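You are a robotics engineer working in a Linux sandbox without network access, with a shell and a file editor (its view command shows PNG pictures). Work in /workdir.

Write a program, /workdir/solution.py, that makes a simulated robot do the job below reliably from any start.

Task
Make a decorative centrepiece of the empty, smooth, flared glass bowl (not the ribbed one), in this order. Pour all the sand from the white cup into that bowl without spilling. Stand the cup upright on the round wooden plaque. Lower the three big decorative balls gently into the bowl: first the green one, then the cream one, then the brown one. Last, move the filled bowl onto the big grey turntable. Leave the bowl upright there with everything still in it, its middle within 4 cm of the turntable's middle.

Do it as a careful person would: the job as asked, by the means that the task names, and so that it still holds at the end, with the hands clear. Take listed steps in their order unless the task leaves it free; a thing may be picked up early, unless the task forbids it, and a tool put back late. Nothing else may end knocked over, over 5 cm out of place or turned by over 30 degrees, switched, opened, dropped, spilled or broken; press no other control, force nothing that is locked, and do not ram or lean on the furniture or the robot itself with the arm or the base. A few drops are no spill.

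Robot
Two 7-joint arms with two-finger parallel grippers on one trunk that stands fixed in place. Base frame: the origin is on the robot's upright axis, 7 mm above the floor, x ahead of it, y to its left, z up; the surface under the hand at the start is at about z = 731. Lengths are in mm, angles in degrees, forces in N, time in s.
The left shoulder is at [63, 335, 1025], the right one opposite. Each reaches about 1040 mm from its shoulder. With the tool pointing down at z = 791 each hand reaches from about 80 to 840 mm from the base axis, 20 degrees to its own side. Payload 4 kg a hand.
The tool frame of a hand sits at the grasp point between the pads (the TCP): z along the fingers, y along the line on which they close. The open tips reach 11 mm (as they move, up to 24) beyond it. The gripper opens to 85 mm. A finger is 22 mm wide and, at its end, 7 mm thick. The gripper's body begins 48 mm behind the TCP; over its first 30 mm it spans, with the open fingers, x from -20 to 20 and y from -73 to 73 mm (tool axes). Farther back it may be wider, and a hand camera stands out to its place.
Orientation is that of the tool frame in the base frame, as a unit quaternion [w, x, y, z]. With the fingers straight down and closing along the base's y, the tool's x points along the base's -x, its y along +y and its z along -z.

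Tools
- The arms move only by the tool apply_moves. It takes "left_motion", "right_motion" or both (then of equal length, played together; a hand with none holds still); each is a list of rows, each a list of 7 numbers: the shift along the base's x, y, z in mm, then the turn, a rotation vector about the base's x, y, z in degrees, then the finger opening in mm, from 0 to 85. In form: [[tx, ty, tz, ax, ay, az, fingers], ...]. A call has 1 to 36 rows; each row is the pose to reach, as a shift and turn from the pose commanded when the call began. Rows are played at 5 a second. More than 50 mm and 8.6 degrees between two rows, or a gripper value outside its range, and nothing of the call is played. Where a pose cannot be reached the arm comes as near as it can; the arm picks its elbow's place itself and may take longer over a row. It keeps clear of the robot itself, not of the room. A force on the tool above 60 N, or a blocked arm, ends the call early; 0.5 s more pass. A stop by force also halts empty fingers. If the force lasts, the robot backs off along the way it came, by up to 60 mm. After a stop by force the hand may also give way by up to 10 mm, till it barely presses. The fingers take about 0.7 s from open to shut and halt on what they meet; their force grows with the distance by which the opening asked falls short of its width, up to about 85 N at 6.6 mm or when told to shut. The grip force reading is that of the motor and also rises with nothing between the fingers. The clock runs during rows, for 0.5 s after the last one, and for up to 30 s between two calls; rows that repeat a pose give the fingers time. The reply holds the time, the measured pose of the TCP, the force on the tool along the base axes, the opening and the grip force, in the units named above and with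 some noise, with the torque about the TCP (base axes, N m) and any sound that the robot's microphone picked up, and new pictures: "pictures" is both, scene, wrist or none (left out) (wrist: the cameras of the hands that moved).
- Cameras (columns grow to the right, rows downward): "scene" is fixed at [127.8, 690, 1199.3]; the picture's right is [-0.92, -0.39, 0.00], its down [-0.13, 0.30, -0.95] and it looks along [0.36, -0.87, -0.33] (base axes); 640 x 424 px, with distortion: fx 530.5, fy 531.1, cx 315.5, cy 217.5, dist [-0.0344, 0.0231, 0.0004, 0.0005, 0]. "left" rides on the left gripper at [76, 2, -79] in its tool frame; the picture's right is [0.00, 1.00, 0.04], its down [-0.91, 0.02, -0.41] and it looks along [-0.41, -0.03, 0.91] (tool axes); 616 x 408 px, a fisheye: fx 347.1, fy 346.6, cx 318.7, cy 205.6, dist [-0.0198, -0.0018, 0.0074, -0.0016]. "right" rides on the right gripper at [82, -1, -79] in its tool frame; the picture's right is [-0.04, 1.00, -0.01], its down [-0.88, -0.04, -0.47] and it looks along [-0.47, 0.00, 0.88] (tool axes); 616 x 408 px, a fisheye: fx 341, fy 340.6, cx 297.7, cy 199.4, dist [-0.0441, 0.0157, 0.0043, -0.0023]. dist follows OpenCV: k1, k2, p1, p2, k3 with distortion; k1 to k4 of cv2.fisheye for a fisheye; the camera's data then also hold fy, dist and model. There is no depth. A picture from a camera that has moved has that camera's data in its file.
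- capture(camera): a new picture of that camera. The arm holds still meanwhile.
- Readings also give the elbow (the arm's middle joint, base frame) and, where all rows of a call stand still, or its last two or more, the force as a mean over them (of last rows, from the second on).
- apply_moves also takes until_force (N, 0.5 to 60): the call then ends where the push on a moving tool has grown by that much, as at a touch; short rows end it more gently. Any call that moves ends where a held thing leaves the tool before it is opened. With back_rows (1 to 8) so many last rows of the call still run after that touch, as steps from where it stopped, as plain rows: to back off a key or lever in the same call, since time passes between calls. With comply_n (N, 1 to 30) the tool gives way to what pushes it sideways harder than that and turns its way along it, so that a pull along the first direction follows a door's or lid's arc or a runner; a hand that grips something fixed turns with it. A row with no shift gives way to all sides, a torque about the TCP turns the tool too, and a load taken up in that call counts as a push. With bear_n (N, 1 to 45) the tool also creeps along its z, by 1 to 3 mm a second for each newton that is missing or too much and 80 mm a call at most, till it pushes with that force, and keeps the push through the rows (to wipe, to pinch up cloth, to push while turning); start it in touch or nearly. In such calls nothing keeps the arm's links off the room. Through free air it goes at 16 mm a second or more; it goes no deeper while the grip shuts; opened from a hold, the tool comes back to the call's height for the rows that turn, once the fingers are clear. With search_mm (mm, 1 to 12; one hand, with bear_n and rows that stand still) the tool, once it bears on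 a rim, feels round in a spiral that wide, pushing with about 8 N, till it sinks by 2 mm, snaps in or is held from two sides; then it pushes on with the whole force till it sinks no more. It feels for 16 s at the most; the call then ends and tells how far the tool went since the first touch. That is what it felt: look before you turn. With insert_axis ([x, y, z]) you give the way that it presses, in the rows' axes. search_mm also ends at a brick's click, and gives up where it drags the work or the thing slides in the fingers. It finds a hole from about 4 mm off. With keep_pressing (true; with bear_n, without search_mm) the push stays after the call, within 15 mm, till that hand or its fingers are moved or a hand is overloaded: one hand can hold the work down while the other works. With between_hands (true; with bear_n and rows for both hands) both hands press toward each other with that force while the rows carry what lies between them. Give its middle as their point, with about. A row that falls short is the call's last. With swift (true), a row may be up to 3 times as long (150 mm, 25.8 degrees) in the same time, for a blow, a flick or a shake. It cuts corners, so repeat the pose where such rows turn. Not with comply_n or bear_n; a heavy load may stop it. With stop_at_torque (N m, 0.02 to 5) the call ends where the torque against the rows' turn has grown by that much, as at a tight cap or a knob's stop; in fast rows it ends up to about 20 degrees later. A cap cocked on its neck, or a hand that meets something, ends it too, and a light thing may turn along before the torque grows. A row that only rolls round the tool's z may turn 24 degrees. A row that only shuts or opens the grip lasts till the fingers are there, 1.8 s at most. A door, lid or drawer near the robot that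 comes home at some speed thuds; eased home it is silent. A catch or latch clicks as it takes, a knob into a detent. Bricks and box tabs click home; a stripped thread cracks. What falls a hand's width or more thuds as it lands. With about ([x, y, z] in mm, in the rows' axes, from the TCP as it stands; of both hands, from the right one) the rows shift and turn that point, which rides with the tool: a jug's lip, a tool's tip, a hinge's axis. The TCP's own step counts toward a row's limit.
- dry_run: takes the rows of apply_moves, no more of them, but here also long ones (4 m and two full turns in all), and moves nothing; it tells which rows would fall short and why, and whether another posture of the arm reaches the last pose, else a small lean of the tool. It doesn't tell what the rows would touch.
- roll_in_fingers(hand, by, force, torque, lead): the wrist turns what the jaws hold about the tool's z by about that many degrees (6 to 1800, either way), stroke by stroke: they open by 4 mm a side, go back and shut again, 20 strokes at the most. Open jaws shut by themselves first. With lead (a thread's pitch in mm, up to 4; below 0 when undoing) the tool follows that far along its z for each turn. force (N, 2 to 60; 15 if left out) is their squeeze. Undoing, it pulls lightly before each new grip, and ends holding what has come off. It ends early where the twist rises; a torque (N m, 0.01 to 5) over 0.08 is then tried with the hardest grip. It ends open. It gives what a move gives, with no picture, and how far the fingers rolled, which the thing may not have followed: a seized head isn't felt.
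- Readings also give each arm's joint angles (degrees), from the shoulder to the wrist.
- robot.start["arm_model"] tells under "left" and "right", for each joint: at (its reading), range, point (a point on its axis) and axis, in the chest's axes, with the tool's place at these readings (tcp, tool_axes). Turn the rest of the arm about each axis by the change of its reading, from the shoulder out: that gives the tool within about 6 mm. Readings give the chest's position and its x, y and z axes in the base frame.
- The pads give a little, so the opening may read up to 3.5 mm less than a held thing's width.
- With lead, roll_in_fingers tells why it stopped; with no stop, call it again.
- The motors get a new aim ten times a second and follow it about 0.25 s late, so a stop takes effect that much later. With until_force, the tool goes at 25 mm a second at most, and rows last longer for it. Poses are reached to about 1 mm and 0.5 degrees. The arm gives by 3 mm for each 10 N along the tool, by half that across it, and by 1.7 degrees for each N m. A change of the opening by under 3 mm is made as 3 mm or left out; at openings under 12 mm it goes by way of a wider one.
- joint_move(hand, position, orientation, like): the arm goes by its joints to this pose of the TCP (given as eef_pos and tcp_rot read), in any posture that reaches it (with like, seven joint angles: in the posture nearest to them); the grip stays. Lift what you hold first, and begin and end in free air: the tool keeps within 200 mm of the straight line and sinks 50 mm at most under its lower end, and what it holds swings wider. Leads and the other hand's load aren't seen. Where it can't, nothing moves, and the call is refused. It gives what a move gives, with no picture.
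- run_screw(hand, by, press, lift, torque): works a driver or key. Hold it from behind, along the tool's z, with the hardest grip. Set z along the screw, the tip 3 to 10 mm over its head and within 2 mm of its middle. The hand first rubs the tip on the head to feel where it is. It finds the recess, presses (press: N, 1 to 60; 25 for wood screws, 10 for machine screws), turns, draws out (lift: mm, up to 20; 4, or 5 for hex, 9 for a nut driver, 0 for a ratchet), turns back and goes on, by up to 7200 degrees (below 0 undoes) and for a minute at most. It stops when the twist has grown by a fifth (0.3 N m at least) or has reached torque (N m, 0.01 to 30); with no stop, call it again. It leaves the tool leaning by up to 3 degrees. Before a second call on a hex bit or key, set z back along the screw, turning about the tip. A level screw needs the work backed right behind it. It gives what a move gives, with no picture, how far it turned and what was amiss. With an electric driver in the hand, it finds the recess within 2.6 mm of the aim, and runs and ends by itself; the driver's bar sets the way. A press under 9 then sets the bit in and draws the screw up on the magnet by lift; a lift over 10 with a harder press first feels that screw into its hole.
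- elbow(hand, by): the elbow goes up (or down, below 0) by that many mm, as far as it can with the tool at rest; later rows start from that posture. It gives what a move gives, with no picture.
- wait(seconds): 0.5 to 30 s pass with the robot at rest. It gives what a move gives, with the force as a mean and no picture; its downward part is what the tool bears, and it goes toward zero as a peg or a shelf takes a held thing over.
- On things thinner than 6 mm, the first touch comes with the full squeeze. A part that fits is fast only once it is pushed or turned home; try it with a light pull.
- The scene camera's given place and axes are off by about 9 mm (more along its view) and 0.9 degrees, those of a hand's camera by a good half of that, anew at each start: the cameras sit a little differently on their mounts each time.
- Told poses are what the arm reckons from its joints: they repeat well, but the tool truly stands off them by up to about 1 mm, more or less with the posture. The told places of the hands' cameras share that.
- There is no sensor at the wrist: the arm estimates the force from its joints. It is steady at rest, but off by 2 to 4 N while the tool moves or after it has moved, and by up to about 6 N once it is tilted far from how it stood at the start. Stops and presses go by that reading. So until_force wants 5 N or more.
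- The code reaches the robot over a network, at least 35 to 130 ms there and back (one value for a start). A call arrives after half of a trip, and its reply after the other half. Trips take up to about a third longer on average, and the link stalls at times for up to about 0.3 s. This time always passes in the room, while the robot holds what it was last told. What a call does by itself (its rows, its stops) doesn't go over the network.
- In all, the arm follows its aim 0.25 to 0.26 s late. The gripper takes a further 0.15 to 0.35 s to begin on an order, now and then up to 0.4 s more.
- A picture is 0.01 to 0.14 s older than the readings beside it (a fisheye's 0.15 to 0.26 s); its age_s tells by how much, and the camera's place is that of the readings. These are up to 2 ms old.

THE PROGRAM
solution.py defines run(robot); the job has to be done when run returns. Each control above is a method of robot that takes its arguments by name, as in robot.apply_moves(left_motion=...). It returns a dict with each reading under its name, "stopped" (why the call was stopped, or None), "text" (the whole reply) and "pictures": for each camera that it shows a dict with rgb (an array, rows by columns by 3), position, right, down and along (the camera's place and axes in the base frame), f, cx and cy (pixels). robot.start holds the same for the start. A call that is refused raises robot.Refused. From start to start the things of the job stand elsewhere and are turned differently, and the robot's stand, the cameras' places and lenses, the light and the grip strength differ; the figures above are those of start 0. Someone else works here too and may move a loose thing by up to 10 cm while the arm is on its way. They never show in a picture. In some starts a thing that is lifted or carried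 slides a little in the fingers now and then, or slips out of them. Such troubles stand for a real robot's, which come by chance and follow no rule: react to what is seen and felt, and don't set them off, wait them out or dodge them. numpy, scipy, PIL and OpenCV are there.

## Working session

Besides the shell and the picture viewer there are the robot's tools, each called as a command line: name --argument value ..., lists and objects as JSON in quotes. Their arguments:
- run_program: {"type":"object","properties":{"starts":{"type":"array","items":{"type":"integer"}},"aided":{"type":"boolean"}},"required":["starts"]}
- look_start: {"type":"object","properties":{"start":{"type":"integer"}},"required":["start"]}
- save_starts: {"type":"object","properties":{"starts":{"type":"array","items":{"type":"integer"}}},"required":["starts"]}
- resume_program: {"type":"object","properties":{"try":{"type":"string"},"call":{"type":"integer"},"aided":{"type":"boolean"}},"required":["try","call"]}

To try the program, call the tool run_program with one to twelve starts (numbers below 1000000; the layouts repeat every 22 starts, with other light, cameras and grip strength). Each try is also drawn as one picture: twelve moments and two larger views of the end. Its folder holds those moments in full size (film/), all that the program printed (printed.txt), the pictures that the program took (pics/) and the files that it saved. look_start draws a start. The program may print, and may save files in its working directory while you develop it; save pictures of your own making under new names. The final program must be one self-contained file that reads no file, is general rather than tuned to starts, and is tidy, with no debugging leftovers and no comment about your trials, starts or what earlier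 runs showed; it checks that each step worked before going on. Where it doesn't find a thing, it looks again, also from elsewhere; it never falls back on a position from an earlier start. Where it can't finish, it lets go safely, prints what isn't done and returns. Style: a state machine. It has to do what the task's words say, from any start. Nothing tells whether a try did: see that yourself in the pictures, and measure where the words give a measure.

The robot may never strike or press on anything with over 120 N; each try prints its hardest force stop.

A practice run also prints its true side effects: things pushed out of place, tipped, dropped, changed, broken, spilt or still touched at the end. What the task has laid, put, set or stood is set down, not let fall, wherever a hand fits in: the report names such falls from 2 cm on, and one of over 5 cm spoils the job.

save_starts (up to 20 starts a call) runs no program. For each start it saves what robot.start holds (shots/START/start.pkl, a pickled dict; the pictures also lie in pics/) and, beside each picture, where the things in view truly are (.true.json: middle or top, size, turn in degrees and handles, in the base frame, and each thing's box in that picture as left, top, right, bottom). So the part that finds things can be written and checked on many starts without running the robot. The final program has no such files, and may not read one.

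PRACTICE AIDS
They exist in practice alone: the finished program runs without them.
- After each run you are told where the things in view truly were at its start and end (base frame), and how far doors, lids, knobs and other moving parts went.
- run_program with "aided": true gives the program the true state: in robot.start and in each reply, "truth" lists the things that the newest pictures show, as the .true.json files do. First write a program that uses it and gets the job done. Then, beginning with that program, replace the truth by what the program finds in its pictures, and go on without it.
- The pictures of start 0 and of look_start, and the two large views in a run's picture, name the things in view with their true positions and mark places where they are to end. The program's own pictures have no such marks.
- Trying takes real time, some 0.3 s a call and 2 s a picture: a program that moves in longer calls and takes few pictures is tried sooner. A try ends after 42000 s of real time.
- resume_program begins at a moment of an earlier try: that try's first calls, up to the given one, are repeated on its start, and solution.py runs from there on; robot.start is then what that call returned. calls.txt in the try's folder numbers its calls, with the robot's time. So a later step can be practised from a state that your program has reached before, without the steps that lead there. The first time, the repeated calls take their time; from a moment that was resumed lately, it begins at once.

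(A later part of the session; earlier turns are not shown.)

```bash
cd /workdir && sed -n 520,1020p solution.py
```

```text
    return ramp(np.hypot(t.red, t.yellow), 0.18, 0.1) * ramp(t.light, -1.0, -0.7)


def sand_or_grey(t, _):
    return np.maximum(sand(t, _), grey(t._replace(light=t.light + 0.7), _))


def black(t, _):
    return ramp(t.light, -0.45, -0.75) * ramp(np.hypot(t.red, t.yellow), 0.22, 0.12)


Find = namedtuple("Find", "score centre radius")


class Thing:
    """A round thing, known by a circle (its rim or top edge) or, for a ball, by its sphere.

    Nominal sizes are in mm; height is that of the circle or the ball's middle over what it stands on.
    """

    def __init__(self, name, radius, height, colour=None, ball=False, colour_depth=0.0, dark_line=False):
        self.name, self.colour, self.ball, self.dark_line = name, colour, ball, dark_line
        self.nominal_radius, self.nominal_height = radius, height
        self.radius, self.height, self.colour_depth = radius, height, colour_depth
        self.centre, self.axis = None, UP
        self.first_score = 0.0

    @property
    def scale(self):
        return self.radius / self.nominal_radius

    @property
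    def upright(self):
        return self.axis[2] > 0.97

    def rescale(self, scale):
        self.radius, self.height = scale * self.nominal_radius, scale * self.nominal_height

    def outline(self, view, centres, radius, count, axis=None):
        """Pixels of the outline for each candidate centre."""
        if self.ball:
            return view.project(sphere_outline(centres, radius, view.eye, count))
        return view.project(circle(centres, radius, self.axis if axis is None else axis, count))

    def edge_evidence(self, views, centres, radius, slack, axis=None):
        """For each candidate centre, how much of its outline lies within slack mm of an edge."""
        agreed, seen = 0.0, 0.1 * len(views)
        for view in views:
            uv = self.outline(view, centres, radius, 28 if len(centres) > 500 else 72, axis)
            along = np.roll(uv, -1, 1) - np.roll(uv, 1, 1)
            agree = view.on_edge(uv, along, slack * view.focal[0] / norm(centres - view.eye).min())
            clear = sample(view.clear, uv)
            agreed, seen = agreed + (agree * clear).mean(1), seen + clear.mean(1)
        return np.maximum(agreed, 0) / np.maximum(seen, 0.55)

    def colour_evidence(self, views, centres, radius, inner=0.7, outer=1.25):
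        """For each candidate centre, how well the colour fits, judged on an inner and an outer ring."""
        agreed, seen = 0.05, 0.1
        for view in views:
            sight = unit(view.eye - centres)
            drift = self.colour_depth * radius * norm(sight[:, :2]) / np.maximum(sight[:, 2], 0.1)
            middles = centres + unit(sight * [1, 1, 0]) * np.minimum(drift, 0.55 * radius)[:, None]
            inside = self.outline(view, middles, (0.3 if self.colour_depth else inner) * radius, 12)
            outside = self.outline(view, centres, outer * radius, 12)
            clear = sample(view.clear, inside) * ramp(drift, 1.1 * radius, 0.7 * radius)[:, None]
            agreed = agreed + (self.colour(view.tone(inside), view.tone(outside)) * clear).mean(1)
            seen = seen + clear.mean(1)
        return 0.1 + 0.9 * agreed / seen

    def evidence(self, views, centres, radius, slack):
        score = self.edge_evidence(views, centres, radius, slack)
        return score * self.colour_evidence(views, centres, radius) if self.colour else score

    def edge_points(self, view, shape, reach, axis=None):
        """Picture edges within reach mm of the outline: (pixels, their normals, weights)."""
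        uv = self.outline(view, shape[:3], shape[3], 90, axis).astype(float)
        along = unit(np.roll(uv, -1, 0) - np.roll(uv, 1, 0))
        normal = along[:, ::-1] * [1, -1]
        distance, stride = norm(shape[:3] - view.eye), normal
        if self.dark_line:
            rim = circle(shape[:3], shape[3], self.axis if axis is None else axis, 90)
            stride = normal * np.maximum(1, 280 / norm(rim - view.eye))[:, None]
            distance = max(distance, 280)
        reach = max(2.0, reach * view.focal[0] / distance)
        offsets = np.arange(-np.ceil(reach) - 3, np.ceil(reach) + 3.1, 0.5)
        grid = uv[:, None] + stride[:, None] * offsets[:, None]
        profile = np.mean([sample(view.soft, grid + k * along[:, None]) for k in (-1.5, 0, 1.5)], axis=0)
        offsets = offsets[5:-5]
        if self.dark_line:
            level = profile.mean(2)
            strength = np.maximum(level[:, :-10] + level[:, 10:] - 2 * level[:, 5:-5], 0) / 5
        else:
            strength = np.sqrt((np.gradient(profile, 0.5, axis=1) ** 2).mean(2))[:, 5:-5]
        inner = strength[:, 1:-1]
        peaks = (inner > strength[:, :-2]) & (inner >= strength[:, 2:])
        merit = peaks * np.sqrt(inner) * np.exp(-(offsets[1:-1] / reach) ** 2)
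        i, k = np.arange(len(uv)), merit.argmax(1) + 1
        left, top, right = strength[i, k - 1], strength[i, k], strength[i, k + 1]
        offset = offsets[k] + np.clip(0.25 * (right - left) / np.maximum(2 * top - left - right, 1e-9), -0.5, 0.5)
        weight = ramp(top / view.grain, 1.5, 4.0) * (merit.max(1) > 0) * (sample(view.clear, grid).min(1) > 0.99)
        return uv + stride * offset[:, None], normal, weight

    def misfit(self, view, shape, points, axis=None):
        """Robust distances of edge points from the outline."""
        uv, normal, weight = points
        pixels = np.sum((self.outline(view, shape[:3], shape[3], len(uv), axis) - uv) * normal, 1)
        pixels /= np.hypot(0.6, 0.5 * view.focal[0] / norm(shape[:3] - view.eye))
        return weight * np.sign(pixels) * np.sqrt(np.log1p(pixels ** 2))

    def fit(self, views, centre, radius, free=(0.05, 0.05), reaches=(6, 3, 2)):
        """Centre and radius that fit the edges best; free tells by how many mm height and radius may give."""
        first = np.r_[centre, radius]
        shape, give = first, np.r_[30, 30, free]
        for reach in reaches:
            points = [(v, self.edge_points(v, shape, reach)) for v in views]
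            points = [(v, p) for v, p in points if p[2].any()]

            def residuals(x):
                return np.concatenate([(x - first) / give] + [self.misfit(v, x, p) for v, p in points])

            shape = descend(residuals, shape, np.full(4, 0.05))
        return shape[:3], shape[3]

    def find(self, views, area, heights, free=(0.05, 0.05), taken=()):
        """Likely places in an area (x from, x to, y from, y to), the best first."""
        pitch = 8.0 if area[3] - area[2] > 500 else 4.0
        grid = grid_in(area, pitch, heights)
        score = in_parts(lambda part: self.evidence(views, part, self.radius, 0.3 * pitch), grid)
        for other in taken:
            score[other.covers(grid)] = -1
        finds = []
        while len(finds) < 4 and not any(score.max() < 0.4 * f.score for f in finds):
            guess = grid[score.argmax()]
            score[norm(grid - guess) < 2 * pitch + 6] = -1
            centre, radius = self.fit(views, guess, self.radius, free)
            plausible = abs(radius - self.radius) < 2 * free[1] + 1 and abs(centre[2] - guess[2]) < 2 * free[0] + 4
            finds.append(Find(plausible * self.evidence(views, centre[None], radius, 0.8)[0], centre, radius))
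        return sorted(finds, key=lambda f: -f.score)

    def fit_held(self, views, pose, centre, axis):
        """Score, centre and axis (tool frame) of the thing in the hand, which may have slid along the pads."""

        def slid(slide):
            rot = Rotation.from_rotvec(slide[..., 3:], degrees=True)
            return slide[..., :3] + rot.apply(centre), rot.apply(axis)

        def placed(slide):
            middle, normal = slid(slide)
            return pose[0] + middle @ pose[1].T, normal @ pose[1].T

        def scores(slides, slack):
            centres, axes = placed(slides)
            score = self.edge_evidence(views, centres, self.radius, slack, axes)
            return score * self.colour_evidence(views, centres, self.radius, 0.9, 1.12) if self.ball else score

        def refined(first):
            slide = first
            for reach in (2.5, 1.5, 1):
                middle, normal = placed(slide)
                points = [self.edge_points(view, np.r_[middle, self.radius], reach, normal) for view in views]

                def residuals(x):
                    middle, normal = placed(x)
                    misfits = [self.misfit(v, np.r_[middle, self.radius], p, normal) for v, p in zip(views, points)]
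                    return np.concatenate([(x - first) / [2, 0.6, 2, 1.5, 1.5, 0.6], *misfits])

                slide = descend(residuals, slide, np.full(6, 0.05))
            return (scores(slide[None], 0.6)[0], *slid(slide))

        across, outward = np.arange(-15, 16, 1.5), np.arange(-12, 25, 1.5)
        swings = [0] if self.ball else np.arange(-33, 34, 3)
        sags = np.arange(-6, 7, 2) if self.dark_line else [0]
        grid = np.stack(np.meshgrid(across, 0, outward, sags, swings, 0), -1).reshape(-1, 6)
        likely = in_parts(lambda part: scores(part, 1.0) * (1 - 0.25 * ramp(norm(part), 0, 25)), grid)
        stay, best = refined(np.zeros(6)), refined(grid[likely.argmax()])
        return best if best[0] > 1.2 * stay[0] else stay

    def across(self, points):
        """Level distance of points from the thing's centre."""
        return norm(points[..., :2] - self.centre[:2])

    def covers(self, points):
        return self.across(points) < self.radius

    def distance(self, points):
        """Distance of points from the thing, taken as a sphere or a cylinder."""
        if self.ball:
            return norm(points - self.centre) - self.radius
        along = (points - self.centre) @ self.axis
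        gaps = np.stack([norm(np.cross(points - self.centre, self.axis)) - self.radius - 1,
                         np.maximum(along - 2, -along - self.height)], -1)
        return norm(np.maximum(gaps, 0)) + np.minimum(gaps.max(-1), 0)

    def gap(self, spheres):
        return (self.distance(spheres[:, :3]) - spheres[:, 3]).min()


class Bowl(Thing):
    """The flared bowl, which is hollow."""

    def wall(self):
        """The inner wall's profile: radii, and heights in the base frame."""
        rise = np.linspace(0, 1, 46)
        radii = np.interp(rise, [0, 0.28, 0.55, 0.79, 1], [32, 44, 55, 68, 85.5]) * self.scale
        return radii, self.centre[2] - (1 - rise) * self.height

    def distance(self, points):
        """Distance of points from the wall; below 0 under its overhang."""
        radii, heights = self.wall()
        across = self.across(points)
        distance = np.hypot(across[..., None] - radii, points[..., 2:] - heights).min(-1)
        outside = (points[..., 2] < heights[-1]) & (across > np.interp(points[..., 2], heights, radii))
        return np.where(outside & (across < radii[-1]), -distance, distance)

    def covers(self, points):
        """There is room for other things under the overhang."""
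        return self.across(points) < 0.75 * self.radius

    def resting_place(self, radius, others, direction):
        """The lowest place for a ball on that side, against the wall and the other balls."""
        radii, heights = self.wall()
        offsets = np.arange(10, 0.75 * self.radius)
        places = self.centre + offsets[:, None] * heading(direction)
        room = radius ** 2 - (radii - offsets[:, None]) ** 2
        places[:, 2] = np.where(room > 0, heights + np.sqrt(np.abs(room)), heights[0]).max(1)
        for other in others:
            room = (radius + other.radius) ** 2 - other.across(places) ** 2
            places[:, 2] = np.maximum(places[:, 2], np.where(room > 0, other.centre[2] + np.sqrt(np.abs(room)), 0))
        return places[places[:, 2].argmin()]


class Cup(Thing):
    """The cup, which can also be found by its whole outline when it has fallen."""

    @property
    def foot(self):
        return 0.8 * self.radius

    def ends(self, middles, axes, count):
        """Points round the rim and the foot."""
        half = axes * self.height / 2
        rings = circle(middles + half, self.radius, axes, count), circle(middles - half, self.foot, axes, count)
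        return np.concatenate(rings, axis=-2)

    def outline_evidence(self, views, middles, axes, slack):
        """For empty cups in any attitude, how much of the rim, the foot and both flanks lies on edges."""
        count = 12 if slack > 2 else 24
        half, taper = axes * self.height / 2, (self.radius - self.foot) / self.height
        spokes = circle(np.zeros_like(axes), 1.0, axes, count)
        agreed, expected, white = 0.0, 0.0, 0.0
        for view in views:
            sight = view.eye - middles
            rise = np.sum(sight * axes, 1, keepdims=True)
            toward = sight - rise * axes
            cosine = np.clip((self.radius + taper * (rise - self.height / 2)) / norm(toward)[:, None], -1, 1)
            front = np.sum(spokes * unit(toward)[:, None], 2) > cosine
            lines = [((middles + half)[:, None] + self.radius * spokes, front | (rise > self.height / 2)),
                     ((middles - half)[:, None] + self.foot * spokes, front | (rise < -self.height / 2))]
            for side in (-1, 1):
                spoke = cosine * unit(toward) + side * np.sqrt(1 - cosine ** 2) * unit(np.cross(axes, toward))
                ends = middles - half + self.foot * spoke, middles + half + self.radius * spoke
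                lines.append((np.linspace(*ends, count // 2, axis=1), np.repeat(cosine < 1, count // 2, 1)))
            for points, shown in lines:
                uv = view.project(points)
                along = np.gradient(uv, axis=1)
                length = norm(along) * shown
                agree = view.on_edge(uv, along, slack * view.focal[0] / np.median(norm(sight)))
                agreed, expected = agreed + (agree * length * sample(view.clear, uv)).sum(1), expected + length.sum(1)
            body = view.tone(view.project(np.linspace(middles - 0.8 * half, middles + 0.8 * half, 3, axis=1)))
            white = white + grey(body._replace(light=body.light + [0.4, 0.4, 0.7]), None).min(1) / len(views)
        return agreed / expected * (0.3 + 0.7 * white)

    def best_attitude(self, views, middles, axes, table, solids):
        """Score, middle and axis of the best fit near these candidates that cuts into no solid thing.

        Ever fewer candidates are kept, and each is improved by ever smaller random steps.
        """

        def scores(middles, axes, slack):
            rings = self.ends(middles, axes, 8)
            room = np.min([rings[..., 2] - table, *(thing.distance(rings) for thing in solids)], axis=(0, 2))
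            return self.outline_evidence(views, middles, axes, slack) * ramp(room, -10 - 2 * slack, -2 - 2 * slack)

        chance = np.random.default_rng(0)
        score = in_parts(lambda *part: scores(*part, 2.5), middles, axes)
        for kept, spread in ((400, 3.5), (150, 2.5), (60, 2.0), (30, 1.4), (15, 1.0), (8, 0.7)):
            best = np.argsort(-score)[:kept]
            steps = np.vstack([np.zeros((1, len(best), 6)), chance.normal(scale=spread, size=(50, len(best), 6))])
            middles, axes = middles[best] + steps[..., :3], unit(axes[best] + steps[..., 3:] / 40)
            flat = middles.reshape(-1, 3), axes.reshape(-1, 3)
            score = in_parts(lambda *part: scores(*part, 0.6 + 0.2 * spread), *flat)
            pick = score.reshape(steps.shape[:2]).argmax(0), np.arange(len(best))
            score, middles, axes = score.reshape(steps.shape[:2])[pick], middles[pick], axes[pick]
        return score.max(), middles[score.argmax()], axes[score.argmax()]

    def find_fallen(self, views, area, table, bowl, solids):
        """Score, middle and axis of the cup: upright or on its side on something low, or any way up in the bowl."""
        any_way = [circle(np.cos(tilt) * UP, np.sin(tilt), UP, 1 + int(22 * np.sin(tilt)))
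                   for tilt in np.radians(np.arange(0, 136, 15))]
        cases = ((table + self.height / 2 + np.array([0, 12, 26]), [UP], False),
                 (table + self.radius + np.array([0, 12, 24]), heading(np.arange(0, 360, 15)), False),
                 (bowl.centre[2] + np.arange(-36, 0, 8), np.vstack(any_way), True))
        middles, axes = [], []
        for heights, attitudes, in_bowl in cases:
            places = grid_in(area, 8.0, heights)
            free = np.min([thing.distance(places) for thing in solids], axis=0) > 20
            places = places[free & ((bowl.across(places) < 0.6 * bowl.radius) == in_bowl)]
            middles.append(np.repeat(places, len(attitudes), 0))
            axes.append(np.tile(attitudes, (len(places), 1)))
        return self.best_attitude(views, np.vstack(middles), np.vstack(axes), table, solids)


def in_parts(score, *candidates):
    """Score long arrays of candidates a part at a time, to spare memory."""
    scores = np.empty(len(candidates[0]))
    count = 1 + len(scores) // 6000
    for i in range(count):
        scores[i::count] = score(*(array[i::count] for array in candidates))
    return scores


def descend(residuals, x, steps, rounds=5):
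    """Gauss-Newton steps with numerical slopes."""
    for _ in range(rounds):
        now = residuals(x)
        slopes = np.array([(residuals(x + step) - now) / step.sum() for step in np.diag(steps)]).T
        change = np.linalg.lstsq(slopes, -now, rcond=None)[0]
        while np.sum(residuals(x + change) ** 2) > now @ now and np.abs(change / steps).max() > 0.3:
            change /= 2
        x = x + change
        if np.abs(change / steps).max() < 0.6:
            break
    return x


def around(p, reach):
    return p[0] - reach, p[0] + reach + 1, p[1] - reach, p[1] + reach + 1


def grid_in(area, pitch, heights):
    return np.stack(np.meshgrid(np.arange(*area[:2], pitch), np.arange(*area[2:], pitch), heights), -1).reshape(-1, 3)


def find_cans(views, area, table, scale):
    """Tall spray cans, known by a black shoulder and head in all views."""
    grid = grid_in(area, 5.0, [table])
    head = scale * np.r_[circle(175 * UP, 22, UP, 8), [190 * UP, 205 * UP, 215 * UP]]
    dark, seen = 0.0, 1.0
    for view in views:
        uv = view.project(grid[:, None] + head)
        clear = sample(view.clear, uv)
        dark, seen = dark + (black(view.tone(uv), None) * clear).mean(1), seen + clear.mean(1)
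    score, cans = dark / seen, []
    while score.max() > 0.6:
        can = Thing("spray can", 36, 222)
        can.rescale(scale)
        can.centre = grid[score.argmax()] + can.height * UP
        score[can.across(grid) < 70] = 0
        cans.append(can)
    return cans


def sand_share(view, centre, radius, axis=UP):
    """How much of a disc looks like sand: its colour, and the grain that it shows at this distance."""
    uv = np.vstack([view.project(circle(centre, radius * np.sqrt(u), axis, 24)) for u in np.linspace(0.02, 1, 10)])
    level = view.soft.mean(2) + 0.03
    grain = blur(np.abs(level / blur(level, 4) - 1), 3) * norm(centre - view.eye)
    return float(np.mean(sand(view.tone(uv), None) * ramp(sample(grain, uv), 11, 19)))


# ---------------------------------------------------------------- the workplace

WORK_AREA = (200, 950, -650, 700)  # x from, x to, y from, y to
FAR_AREA = (550, 1050, -500, 650)  # where tall things may stand in the arms' way
SHARED_AREA = (500, 701, -100, 151)  # within easy reach of both arms
SURVEY = {  # place of the TCP, lean, roll
    "right": (((520, -20), 30, 60), ((600, -300), 30, -60), ((430, -330), 45, 0)),
    "left": (((400, 450), 25, 0), ((600, 330), 25, -70), ((660, 50), 30, 20), ((560, -170), 35, 80),
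             ((400, -60), 30, -30), ((420, 170), 40, 0))}
LOOK_SPOTS = [(x, y) for x in (430, 650) for y in (0, -300, 300)]
PARK = {"left": (330, 560), "right": (280, -640)}
SEEN = 0.25  # the least score of a thing that counts as seen
SURE = 0.4  # a score that needs no second look
CERTAIN = 0.65  # a score that holds even where the thing may be any way up

Rehearsal = namedtuple("Rehearsal", "postures margin clearance")
Hold = namedtuple("Hold", "thing centre axis taken_at")  # centre and axis in the tool frame


def hold_of(thing, pose):
    """How a thing sits in fingers that take it at this pose."""
    return Hold(thing, pose[1].T @ (thing.centre - pose[0]), pose[1].T @ thing.axis, pose)


def slide_between(first, second):
    """By about how many mm two holds differ."""
    return norm(first.centre - second.centre) + 30 * norm(first.axis - second.axis)


class Workplace:
    """What is known of the things on the table, and how to look at them and move among them."""

    def __init__(self, robot):
        self.link = Link(robot)
        self.arms = {hand: Arm(self.link, hand) for hand in HANDS}
        self.arm = self.arms["left"]  # the one that works
        self.mounts = {hand: np.zeros(6) for hand in HANDS}
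        self.high = min(arm.pose[0][2] for arm in self.arms.values())
        self.table = None
        self.cup = Cup("white cup", 35.7, 83, sand, colour_depth=1.5)
        self.bowl = Bowl("flared bowl", 86.7, 91, dark_line=True)
        self.plaque = Thing("wooden plaque", 58.3, 6.5, wood)
        self.turntable = Thing("turntable", 115.2, 23, grey)
        self.balls = [Thing(f"{colour.__name__} ball", 32.6, 33, colour, ball=True) for colour in (green, cream, brown)]
        self.cans, self.clutter = [], []
        self.in_bowl = []
        self.hold = None

    def things(self, but=()):
        """The things that stand on the table at known places."""
        things = [self.cup, self.bowl, self.plaque, self.turntable, *self.balls, *self.clutter]
        return [t for t in things if t.centre is not None and t not in but and not (self.hold and t is self.hold.thing)]

    def riders(self, thing):
        """The things that move along with this one."""
        return self.in_bowl if thing is self.bowl else []

    def top(self, support):
        """How far the plaque's or the turntable's top rises over the table."""
        return (12 if support is self.plaque else 26) * support.scale

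    # ---- moving

    def other(self, arm):
        return self.arms["right" if arm.hand == "left" else "left"]

    @property
    def helper(self):
        return self.other(self.arm)

    def load_spheres(self, hold):
        """A held thing as spheres in the tool frame."""
        thing, centre, axis = hold[:3]
        if thing.ball:
            return np.r_[centre, thing.radius][None]
        foot = 0.42 if thing is self.bowl else 0.8
        rings = [circle(centre - axis * (5 + u * (thing.height - 10)), thing.radius * (1 - u + u * foot) - 4, axis, 24)
                 for u in (0, 0.5, 1)]
        balls = [np.r_[centre + (ball.centre - thing.centre) @ hold.taken_at[1], ball.radius]
                 for ball in self.riders(thing)]
        return np.vstack([np.c_[np.vstack(rings), np.full(72, 5.0)], *balls])

    def tool_spheres(self, arm):
        spheres = hand_spheres(arm.opening)
        return np.vstack([spheres, self.load_spheres(self.hold)]) if self.hold and arm is self.arm else spheres

    def body(self, arm):
        return arm.kin.spheres(arm.joints, self.tool_spheres(arm))

    def clearance(self, spheres, but=(), body=None):
        """The least gap from spheres to the table, the things and another arm's spheres."""
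        gaps = [thing.gap(spheres) for thing in self.things(but)]
        if self.table is not None:
            gaps.append((spheres[:, 2] - spheres[:, 3]).min() - self.table + 10)
        if body is not None:
            gaps.append(gap_between(spheres, body) - 20)
        return min(gaps, default=np.inf)

    def rehearse(self, arm, q, poses, tool, but=(), laden=False):
        """Follow straight lines through the poses on the arm's model; None if they are out of reach.

        A load may start close to other things, as long as it gets no closer.
        """
        postures = [q]
        for pose in resample([arm.kin.forward(q)[:2], *poses], 40, 9):
            q, miss = arm.kin.track(q, pose)
            if miss > 2:
                return None
            postures.append(q)
        first, *rest = [arm.kin.spheres(q, tool) for q in postures]
        swept = np.vstack(rest)
        left_behind = [t for t in self.things() if (laden or self.hold) and t.gap(swept) > t.gap(first) - 5]
        return Rehearsal(postures, min(map(arm.kin.margin, postures)), self.clearance(swept, [*but, *left_behind]))

    def free_way(self, arm, q):
        """The postures, high ones if need be, by way of which an arm gets to q through free air; None if it can't."""
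        tool, body = self.tool_spheres(arm), self.body(self.other(arm))

        def gap(*postures):
            swept = [arm.kin.spheres(u, tool) for a, b in zip(postures, postures[1:]) for u in np.linspace(a, b, 25)]
            return self.clearance(np.vstack(swept), body=body)

        def raised(posture, rise):
            p, rot = arm.kin.forward(posture)[:2]
            pull = min(0.3 * rise, max(norm(p[:2] - arm.kin.shoulder[:2]) - 550, 0))
            p = at_height(p - pull * heading(arm.kin.outward(p)), max(p[2], min(p[2] + rise, self.high)))
            return arm.kin.track(posture, (p, rot), rounds=20)[0]

        now = arm.joints
        routes = [[], [raised(now, 80)], [raised(now, 200)], [raised(q, 150)]]
        routes += [[raised(now, rise), raised(q, rise)] for rise in (120, 350)]
```

```bash
cd /workdir && sed -n 1020,1500p solution.py
```

```text
        routes += [[raised(now, rise), raised(q, rise)] for rise in (120, 350)]
        routes += [[np.r_[q[0], now[1:]]], [np.r_[now[0], q[1:]]]]  # the shoulder swings round first, or last
        enough = min(30.0, gap(now, now) - 3, gap(q, q) - 3)
        for route in routes:
            if gap(now, *route, q) >= enough:
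                return route
        route = max(routes, key=lambda r: gap(now, *r, q))
        return route if gap(now, *route, q) >= 8 else None

    def travel(self, arm, pose, q=None):
        """Take a hand to a pose through free air, in the posture q or the best one."""
        q = arm.kin.posture(pose) if q is None else q
        route = None if q is None else self.free_way(arm, q)
        if route is None:
            raise Trouble(f"there is no clear way for the {arm.hand} arm")
        if not arm.is_at(pose, 6, 2) or np.abs(arm.joints - q).max() > 20:
            for posture in route:
                arm.jump(arm.kin.forward(posture)[:2], posture)
            arm.jump(pose, q)

    def park(self, arm):
        """Take an arm aside; if there is no way, the other arm goes first."""
        poses = {a: a.planar([*PARK[a.hand], self.high + 20], 5) for a in (self.other(arm), arm)}
        try:
            self.travel(arm, poses[arm])
        except Trouble:
            if self.hold:
                raise
            for each, pose in poses.items():
                self.travel(each, pose)

    def lower(self, pose, beyond, force=6.0, tolerance=5.0):
        """Go down slowly until the held thing touches, at most that far beyond the pose."""

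        def height():
            return self.arm.pose[0][2] - pose[0][2]

        for _ in range(3):
            try:
                self.arm.move(shifted(pose, up=-beyond), step=2.5, angle=1, touch=force)
            except Trouble:
                if height() > tolerance:
                    raise
            if height() < tolerance:
                return
        if height() > tolerance + 10:
            raise Trouble("something is in the way below")

    # ---- looking

    def look(self, arm, hide_load=True):
        self.link.call("wait", seconds=0.5)
        picture = self.link.call("capture", camera=arm.hand)["pictures"][arm.hand]
        view = View(picture, arm.hand, self.mounts[arm.hand], arm.pose, arm.opening)
        other = self.other(arm)
        for *centre, radius in other.kin.spheres(other.joints, hand_spheres(other.opening)):
            view.hide(sphere_outline(np.array(centre), radius, view.eye, 12), border=1)
        for can in self.cans:
            view.hide(np.vstack([circle(can.centre - u * can.height * UP, can.radius, UP, 12) for u in (0, 0.55)]))
        if hide_load:
            self.hide_load(view)
        return view

    def hide_load(self, view):
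        if self.hold:
            load = carried(self.load_spheres(self.hold), self.arm.pose)
            view.hide(np.vstack([sphere_outline(sphere[:3], sphere[3], view.eye, 24) for sphere in load]))

    def hide_cup(self, views):
        """Leave out the cup, which may stand or lie on the plaque."""
        cup = self.cup
        for view in views:
            view.hide(cup.ends(cup.centre - cup.height / 2 * cup.axis, cup.axis, 16), border=2)

    def aim(self, arm, target, options, keep_off=None):
        """Point a camera at a target from the first option (azimuth, distance, rise) that is clear and in reach."""

        def behind_a_can(eye):
            return any(can.gap(np.linspace([*eye, 0], [*target, 75], 12)) < 0 for can in self.cans)

        body = self.body(self.other(arm))
        body = body if keep_off is None else np.vstack([body, keep_off])
        eyes = sorted((target + reach * heading(az) + rise * UP for az, reach, rise in options), key=behind_a_can)
        for room, eye, roll in itertools.product((30, 10), eyes, (0, 70, -70)):
            pose = arm.aimed(eye, target, roll)
            q = arm.kin.posture(pose)
            if (q is not None and arm.kin.margin(q) > 8
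                    and self.clearance(arm.kin.spheres(q, self.tool_spheres(arm)), body=body) > room
                    and self.free_way(arm, q) is not None):
                self.travel(arm, pose, q)
                return
        raise Trouble("there is no place to look from")

    def close_looks(self, target, sides=(-40, 40), rise=270):
        """Views of a spot from the working hand, from its near side."""
        back, views = self.arm.kin.outward(target) + 180, []
        for side in sides:
            self.aim(self.arm, target, [(back + side * k, distance, rise + more) for more in (0, 60, 130)
                                        for k in (1, 0.4) for distance in (90, 150, 30, 220)])
            views.append(self.look(self.arm))
        return views

    def post_helper(self, target, postures):
        """Have the helper's camera look at a target, clear of these postures of the working arm."""
        tool = self.tool_spheres(self.arm)
        swept = np.vstack([self.arm.kin.spheres(q, tool) for q in postures[::-2]])
        side = np.sign(self.helper.kin.shoulder[1])
        options = [(side * az, distance, rise) for distance, rise in ((230, 290), (300, 330), (380, 380), (460, 430))
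                   for az in (110, 95, 130, 80, 60)]
        self.aim(self.helper, target, options, swept)

    def watch(self, thing, postures):
        """Post the helper to look at a thing; True if that, or another in view, has been moved."""
        self.post_helper(thing.centre, postures)
        view = self.look(self.helper)
        return (self.follow(thing, view) > 8) | self.notice([view], [thing])

    def survey_views(self):
        views = []
        for hand, stations in SURVEY.items():
            arm = self.arms[hand]
            self.park(self.other(arm))
            for place, lean, roll in stations:
                pose = arm.planar([*place, self.high], lean, roll)
                if arm.kin.posture(pose) is not None:
                    self.travel(arm, pose)
                    views.append(self.look(arm))
        self.park(self.helper)
        return views

    def neighbours(self, thing):
        """The things whose places this one cannot share."""
        sharers = {self.cup: [self.plaque], self.plaque: [self.cup], self.turntable: [self.bowl, *self.balls],
                   self.bowl: [self.turntable, self.cup, *self.balls]}
        return self.things(but=[thing, *sharers.get(thing, ())])

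    def shift(self, thing, centre):
        """Note a thing's new place, and return by how far it has moved."""
        step = centre - thing.centre
        for moved in (thing, *self.riders(thing)):
            moved.centre = moved.centre + step
        return norm(step)

    def sight(self, thing, views, reach=130, free=0.05):
        """The thing in these views, near where it was last seen, or None."""
        finds = thing.find(views, around(thing.centre, reach), [thing.centre[2]], (free, 0.05), self.neighbours(thing))
        centre, radius = thing.fit(views, thing.centre, thing.radius, (free, 0.05), reaches=(4, 2.5, 2))
        stay = Find(thing.evidence(views, centre[None], radius, 0.8)[0], centre, radius)
        if stay.score >= max(0.6 * SEEN, (0.95 if norm(finds[0].centre - centre) < 25 else 0.7) * finds[0].score):
            return stay
        return finds[0] if finds[0].score >= SEEN + 0.0005 * norm(finds[0].centre - centre) else None

    def follow(self, thing, *views, free=0.05):
        """Find a thing again in these views, and return by how far it has moved."""
        found = self.sight(thing, views, free=free)
        if found is None:
            raise Trouble(f"the {thing.name} is not to be seen where it was")
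        return self.shift(thing, found.centre)

    def notice(self, views, but=()):
        """Follow other loose things that are in plain view; True if one of them has been moved."""
        moved = False
        for thing in self.things([*but, *self.clutter, *self.in_bowl]):
            plain = [v for v in views if norm(v.eye - thing.centre) < 480
                     and sample(v.clear, thing.outline(v, thing.centre, thing.radius, 24)).mean() > 0.8]
            found = self.sight(thing, plain) if plain else None
            if found and found.score > SURE and norm(found.centre - thing.centre) > 15:
                moved = self.shift(thing, found.centre) > 0
        return moved

    def search(self, thing, views, heights, free, needed=0.0):
        """Find a thing anywhere on the table; doubtful places get a closer look."""
        finds = thing.find(views, WORK_AREA, heights, free, self.neighbours(thing))
        rival = max((f.score for f in finds if norm(f.centre - finds[0].centre) > 30), default=0)
        if finds[0].score > max(SURE, needed, 1.4 * rival):
            return finds[0]
        spots = [f.centre for f in finds] + [at_height(spot, np.mean(heights)) for spot in LOOK_SPOTS]
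        tried = []
        for spot in spots:
            if any(norm(spot - t) < 100 for t in tried) or self.arm.kin.stretch(spot) > 980:
                continue
            tried.append(spot)
            near = self.close_looks(spot, rise=200 if thing.ball and self.clutter else 290)
            for found in thing.find(near, around(spot, 180), heights, free, self.neighbours(thing)):
                if found.score > max(needed, SURE - thing.evidence(views, found.centre[None], found.radius, 1.5)[0]):
                    return found
        raise Trouble(f"the {thing.name} is nowhere to be seen")

    def measure(self):
        """Calibrate the cameras, and find the table and all things with their sizes."""
        views = self.survey_views()
        depths = calibrate(views, self.mounts)[:, 2]
        levels = np.arange(self.high - 600, self.high - 200)
        rough = levels[np.exp(-((depths[:, None] - levels) / 8) ** 2).sum(0).argmax()]
        gauges = self.balls[0], self.balls[2]
        for ball in gauges:
            heights = rough + np.arange(-10, 51, 12)
            ball.first_score, ball.centre, ball.radius = self.search(ball, views, heights, (30, 5))
        scale = np.mean([ball.scale for ball in gauges])
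        self.table = np.mean([ball.centre[2] - ball.scale * ball.nominal_height for ball in gauges])
        self.cans = find_cans(views, FAR_AREA, self.table, scale)
        ribbed = Thing("ribbed bowl", 104.5, 85, dark_line=True)
        self.clutter = [*self.cans, ribbed]
        for thing in (self.turntable, self.bowl, ribbed, self.plaque, self.cup, self.balls[1]):
            thing.rescale(scale)
            free = (3, 3) if thing.dark_line else (0.3, 0.3) if thing.ball else (0.4, 2)
            thing.first_score, thing.centre, thing.radius = self.search(thing, views, [self.table + thing.height], free)
        for thing in self.things(self.clutter):
            thing.height = thing.centre[2] - self.table

    def find_again(self, thing, heights):
        """Look for a lost thing: first around its last place, then all over the table."""

        def belief(found):
            return found.score - 0.001 * thing.across(found.centre)

        views = self.close_looks(at_height(thing.centre, heights[0]), rise=300)
        if thing is self.plaque:
            self.hide_cup(views)
        best = max(thing.find(views, around(thing.centre, 200), heights, (1, 0.05), self.neighbours(thing)), key=belief)
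        needed = max(SEEN, 0.55 * thing.first_score)
        if belief(best) < needed:
            best = self.search(thing, self.survey_views(), heights, (1, 0.05), needed)
        self.shift(thing, best.centre)

    def find_empty_cup(self):
        """Look for the cup, whichever way up it is: first around its last place, then all over the table."""
        cup, solids = self.cup, [self.bowl, *self.balls, *self.clutter]
        for spot in [cup.centre, *LOOK_SPOTS]:
            spot = at_height(spot, self.table + 45)
            for reach, rise in ((200, 300), (40, 240)):
                views = self.close_looks(spot, sides=(-70, 0, 70), rise=rise)
                self.notice(views, [cup])
                score, spot, axis = cup.find_fallen(views, around(spot, reach), self.table, self.bowl, solids)
                if score > CERTAIN:
                    cup.centre, cup.axis = spot + axis * cup.height / 2, UP if axis[2] > 0.995 else axis
                    return
                if score < SURE:
                    break
        raise Trouble("the cup is nowhere to be seen")

    def sight_in_bowl(self, ball, views, others):
        """Whether the ball is seen in the bowl beside those others; if so, its place is noted."""
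        bowl = self.bowl
        heights = bowl.centre[2] + np.arange(-52, 30, 5) * bowl.scale
        for found in ball.find(views, around(bowl.centre, 0.65 * bowl.radius), heights, (10, 0.05)):
            room = min(thing.distance(found.centre) for thing in (bowl, *others))
            if found.score > 0.7 * SEEN and bowl.covers(found.centre) and room > ball.radius - 8:
                ball.centre = found.centre
                return True
        return False

    def check_bowl(self, views, *new, must_show=()):
        """See where the bowl stands and how its balls lie, and return those that may be hidden by upper ones."""
        self.follow(self.bowl, *views, free=0.3)
        seen = []
        for ball in [*new, *self.in_bowl[::-1]]:
            if self.sight_in_bowl(ball, views, seen):
                seen.append(ball)
                for view in views:
                    view.hide(sphere_outline(ball.centre, ball.radius, view.eye, 24), border=2)
                continue
            outside = ball.find(views, around(self.bowl.centre, 240), [self.table + ball.height], taken=[self.bowl])[0]
            if ball in (*new, *must_show) or outside.score > SURE:
                self.in_bowl = [other for other in self.in_bowl if other is not ball]
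                raise Trouble(f"the {ball.name} is not to be seen in the bowl")
        self.in_bowl += new
        return [ball for ball in self.in_bowl if ball not in seen]

    def grip_for(self, thing):
        """The width between the pads and the force that is enough; the thin cup bears only a light grip."""
        if thing is self.cup:
            return 1.94 * thing.radius, 11.0
        return 2 * thing.radius if thing.ball else 3.0, 25.0

    def check_grip(self, thing, *arms):
        """Feel that the thing is firmly in the fingers."""
        width, force = self.grip_for(thing)
        for arm in arms:
            arm.tighten(force, least=max(width - (7 if self.hold and thing is self.cup else 10), 0))
            if not arm.squeezes() or arm.opening > width + 6:
                raise Trouble(f"the {thing.name} is not in the {arm.hand} hand's fingers")

    def check_hold(self):
        """See with both hands' cameras how the thing sits in the fingers. Returns their views past it."""
        thing = self.hold.thing
        self.check_grip(thing, *self.arm.team)
        own, watched = (self.look(arm, hide_load=False) for arm in (self.arm, self.helper))
        views = own.unmasked() if thing is self.cup else own, watched
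        score, centre, axis = thing.fit_held(views, self.arm.pose, self.hold.centre, self.hold.axis)
        seen = self.hold._replace(centre=centre, axis=axis)
        if score > SEEN and slide_between(self.hold, seen) > 3:
            self.hold = seen
        for view in (own, watched):
            self.hide_load(view)
        return own, watched


# ---------------------------------------------------------------- the job

CUP_LEAN = 60.0  # of the fingers from straight down, round the cup
CUP_GRIP_DEPTH = 25.0  # of the pads under the cup's rim
RIM_LEAN = 39.5  # of the bowl's wall under its rim
RIM_GRIP_DEPTH = 11.0  # of the TCP down the bowl's wall
RIM_OPENING = 30.0
RIM_SPREAD = 70.0  # of each hand round the bowl's rim, from its near side
CUP_HOVER = 18.0  # of the cup over the plaque, for the last look
BOWL_HOVER = 34.0  # of the carried bowl over the turntable
CARRY_REACH = 880.0  # from the shoulder; farther out an arm sags under the filled bowl
POUR_ROLLS = np.arange(0, 151, 15)
STAND_OFFSETS = range(-120, 121, 15)  # of the fingers from the arm's own plane, at the plaque
ROUNDS = 5  # of looking and correcting within one step
ATTEMPTS = 4  # at one step
FAULTS = (Trouble, ValueError, cv2.error)  # the last two where pictures give a fit nothing to work on


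class State(Enum):
    SURVEY = auto()
    GRIP_CUP = auto()
    POUR = auto()
    STAND_CUP = auto()
    GRIP_BALL = auto()
    LOWER_BALL = auto()
    GRIP_BOWL = auto()
    SET_BOWL = auto()
    INSPECT = auto()
    RECOVER = auto()
    GIVE_UP = auto()
    DONE = auto()


def retreat(pose):
    """The way of open fingers off what they have let go."""
    return shifted(pose, back=65), shifted(pose, back=85, up=45)


def best_plan(options, rehearse, what, tries=12):
    """The best of (merit, plan) options, once the rehearsal's room is added to the merit."""
    best = None
    for merit, plan in sorted(options, key=lambda o: -o[0]):
        if best is not None and (merit <= best[0] or tries <= 0):
            break
        trial = rehearse(plan)
        tries -= 1
        if trial is not None and trial.clearance > 1 and trial.margin > 2:
            value = merit + min(trial.clearance - 20, 0) + min(trial.margin - 12, 0)
            if best is None or value > best[0]:
                best = value, plan, trial
    if best is None:
        raise Trouble(f"there is no clear way to {what}")
    return best[1:]


class Job(Workplace):
    """The state machine: each state is a method that does one step, checks it and names the next."""

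    def __init__(self, robot):
        super().__init__(robot)
        self.surveyed = self.tipped = self.poured = self.cup_stands = self.bowl_stands = False
        self.failures = Counter()

    def run(self):
        handlers = {
            State.SURVEY: self.survey,
            State.GRIP_CUP: self.grip_cup,
            State.POUR: self.pour,
            State.STAND_CUP: self.stand_cup,
            State.GRIP_BALL: self.grip_ball,
            State.LOWER_BALL: self.lower_ball,
            State.GRIP_BOWL: self.grip_bowl,
            State.SET_BOWL: self.set_bowl,
            State.INSPECT: self.inspect,
            State.RECOVER: self.recover,
            State.GIVE_UP: self.give_up,
        }
        state = State.SURVEY
        while state is not State.DONE:
            try:
                state = handlers[state]()
            except FAULTS as trouble:
                print(f"{state.name}: {trouble}")
                self.failures[self.progress] += 1
                state = State.RECOVER if self.failures[self.progress] <= ATTEMPTS else State.GIVE_UP

    def next_step(self):
        """The state that begins the first step not yet done."""
        if not self.surveyed:
            return State.SURVEY
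        if not (self.poured and self.cup_stands):
            return State.GRIP_CUP
        if len(self.in_bowl) < len(self.balls):
            return State.GRIP_BALL
        return State.INSPECT if self.bowl_stands else State.GRIP_BOWL

    @property
    def progress(self):
        return self.next_step(), len(self.in_bowl)

    @property
    def next_ball(self):
        return next(ball for ball in self.balls if ball not in self.in_bowl)

    # ---- shared moves

    def choose_arm(self, plan, hands=HANDS):
        """Work with the first of these hands for which there is a plan."""
        for hand in hands[:-1]:
            self.arm = self.arms[hand]
            with contextlib.suppress(Trouble):
                plan()
                break
        else:
            self.arm = self.arms[hands[-1]]
        self.park(self.helper)

    def approach(self, arm, thing, plan):
        """Bring the open fingers round a thing, looking at every stage and following if it has been moved.

        plan() gives the stages, the last being the grip, and the posture at the first one.
        """
        for _ in range(ROUNDS):
            stages, q = plan()
            planned_for = thing.centre.copy()
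            self.travel(arm, stages[0], q)
            for i in range(len(stages)):
                view = self.look(arm)
                moved = self.follow(thing, view, free=0.1)
                drift = thing.centre - planned_for
                off_plan = norm(drift) > 12 or (i == len(stages) - 1 and moved > 7)
                if off_plan or (i == 0 and self.notice([view], [thing])):
                    if i:
                        arm.move(*stages[i - 1::-1], step=25)
                    break
                p, rot = stages[min(i + 1, len(stages) - 1)]
                if i < len(stages) - 2:
                    arm.move((p + drift, rot), step=30)
                elif norm(p + drift - arm.pose[0]) > 1.5 and arm.move((p + drift, rot), step=5, touch=10):
                    raise Trouble(f"the fingers met something on their way to the {thing.name}")
            else:
                return
        raise Trouble(f"the {thing.name} does not stay in its place")

    def grip(self, arm, thing, plan):
        """Approach a thing and shut the fingers on it."""
        arm.set_fingers(RIM_OPENING if thing is self.bowl else OPEN)
        self.approach(arm, thing, plan)
        width = self.grip_for(thing)[0]
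        arm.set_fingers(max(width + 6, 12.5))
        arm.set_fingers(width - 3.5)
        self.check_grip(thing, arm)

    def lift(self, thing, step=8):
        self.hold = hold_of(thing, self.arm.pose)
        self.arm.move(shifted(self.arm.pose, up=25), step=step)
        self.check_grip(thing, *self.arm.team)

    def upright_pose(self, hold, centre, az):
        """The pose that has a held thing upright with its centre there, the fingers pointing along az."""
        rot = Rotation.align_vectors([UP, heading(az)], [hold.axis, UP], weights=[np.inf, 1])[0].as_matrix()
        return centre - rot @ hold.centre, rot

    def let_go(self, opening, top=None):
        """Open the fingers and draw them off the thing, whose support rises by top over the table."""
        (p, rot), thing = self.arm.pose, self.hold.thing
        centre = p + rot @ self.hold.centre
        if top is not None:
            centre, thing.axis = at_height(centre, self.table + top + thing.height), UP
        self.shift(thing, centre)
        team, self.arm.team = self.arm.team, [self.arm]
        for arm in team:
            arm.set_fingers(min(opening, arm.opening + 9))
        self.hold = None
        for arm in team:
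            self.draw_back(arm, opening)

    def draw_back(self, arm, opening):
        """Open the fingers that far and draw them clear, as far as the arm can."""
        if opening > arm.fingers:
            arm.set_fingers(opening)
        with contextlib.suppress(FellShort):
            arm.move(*retreat(arm.pose), step=14)
```

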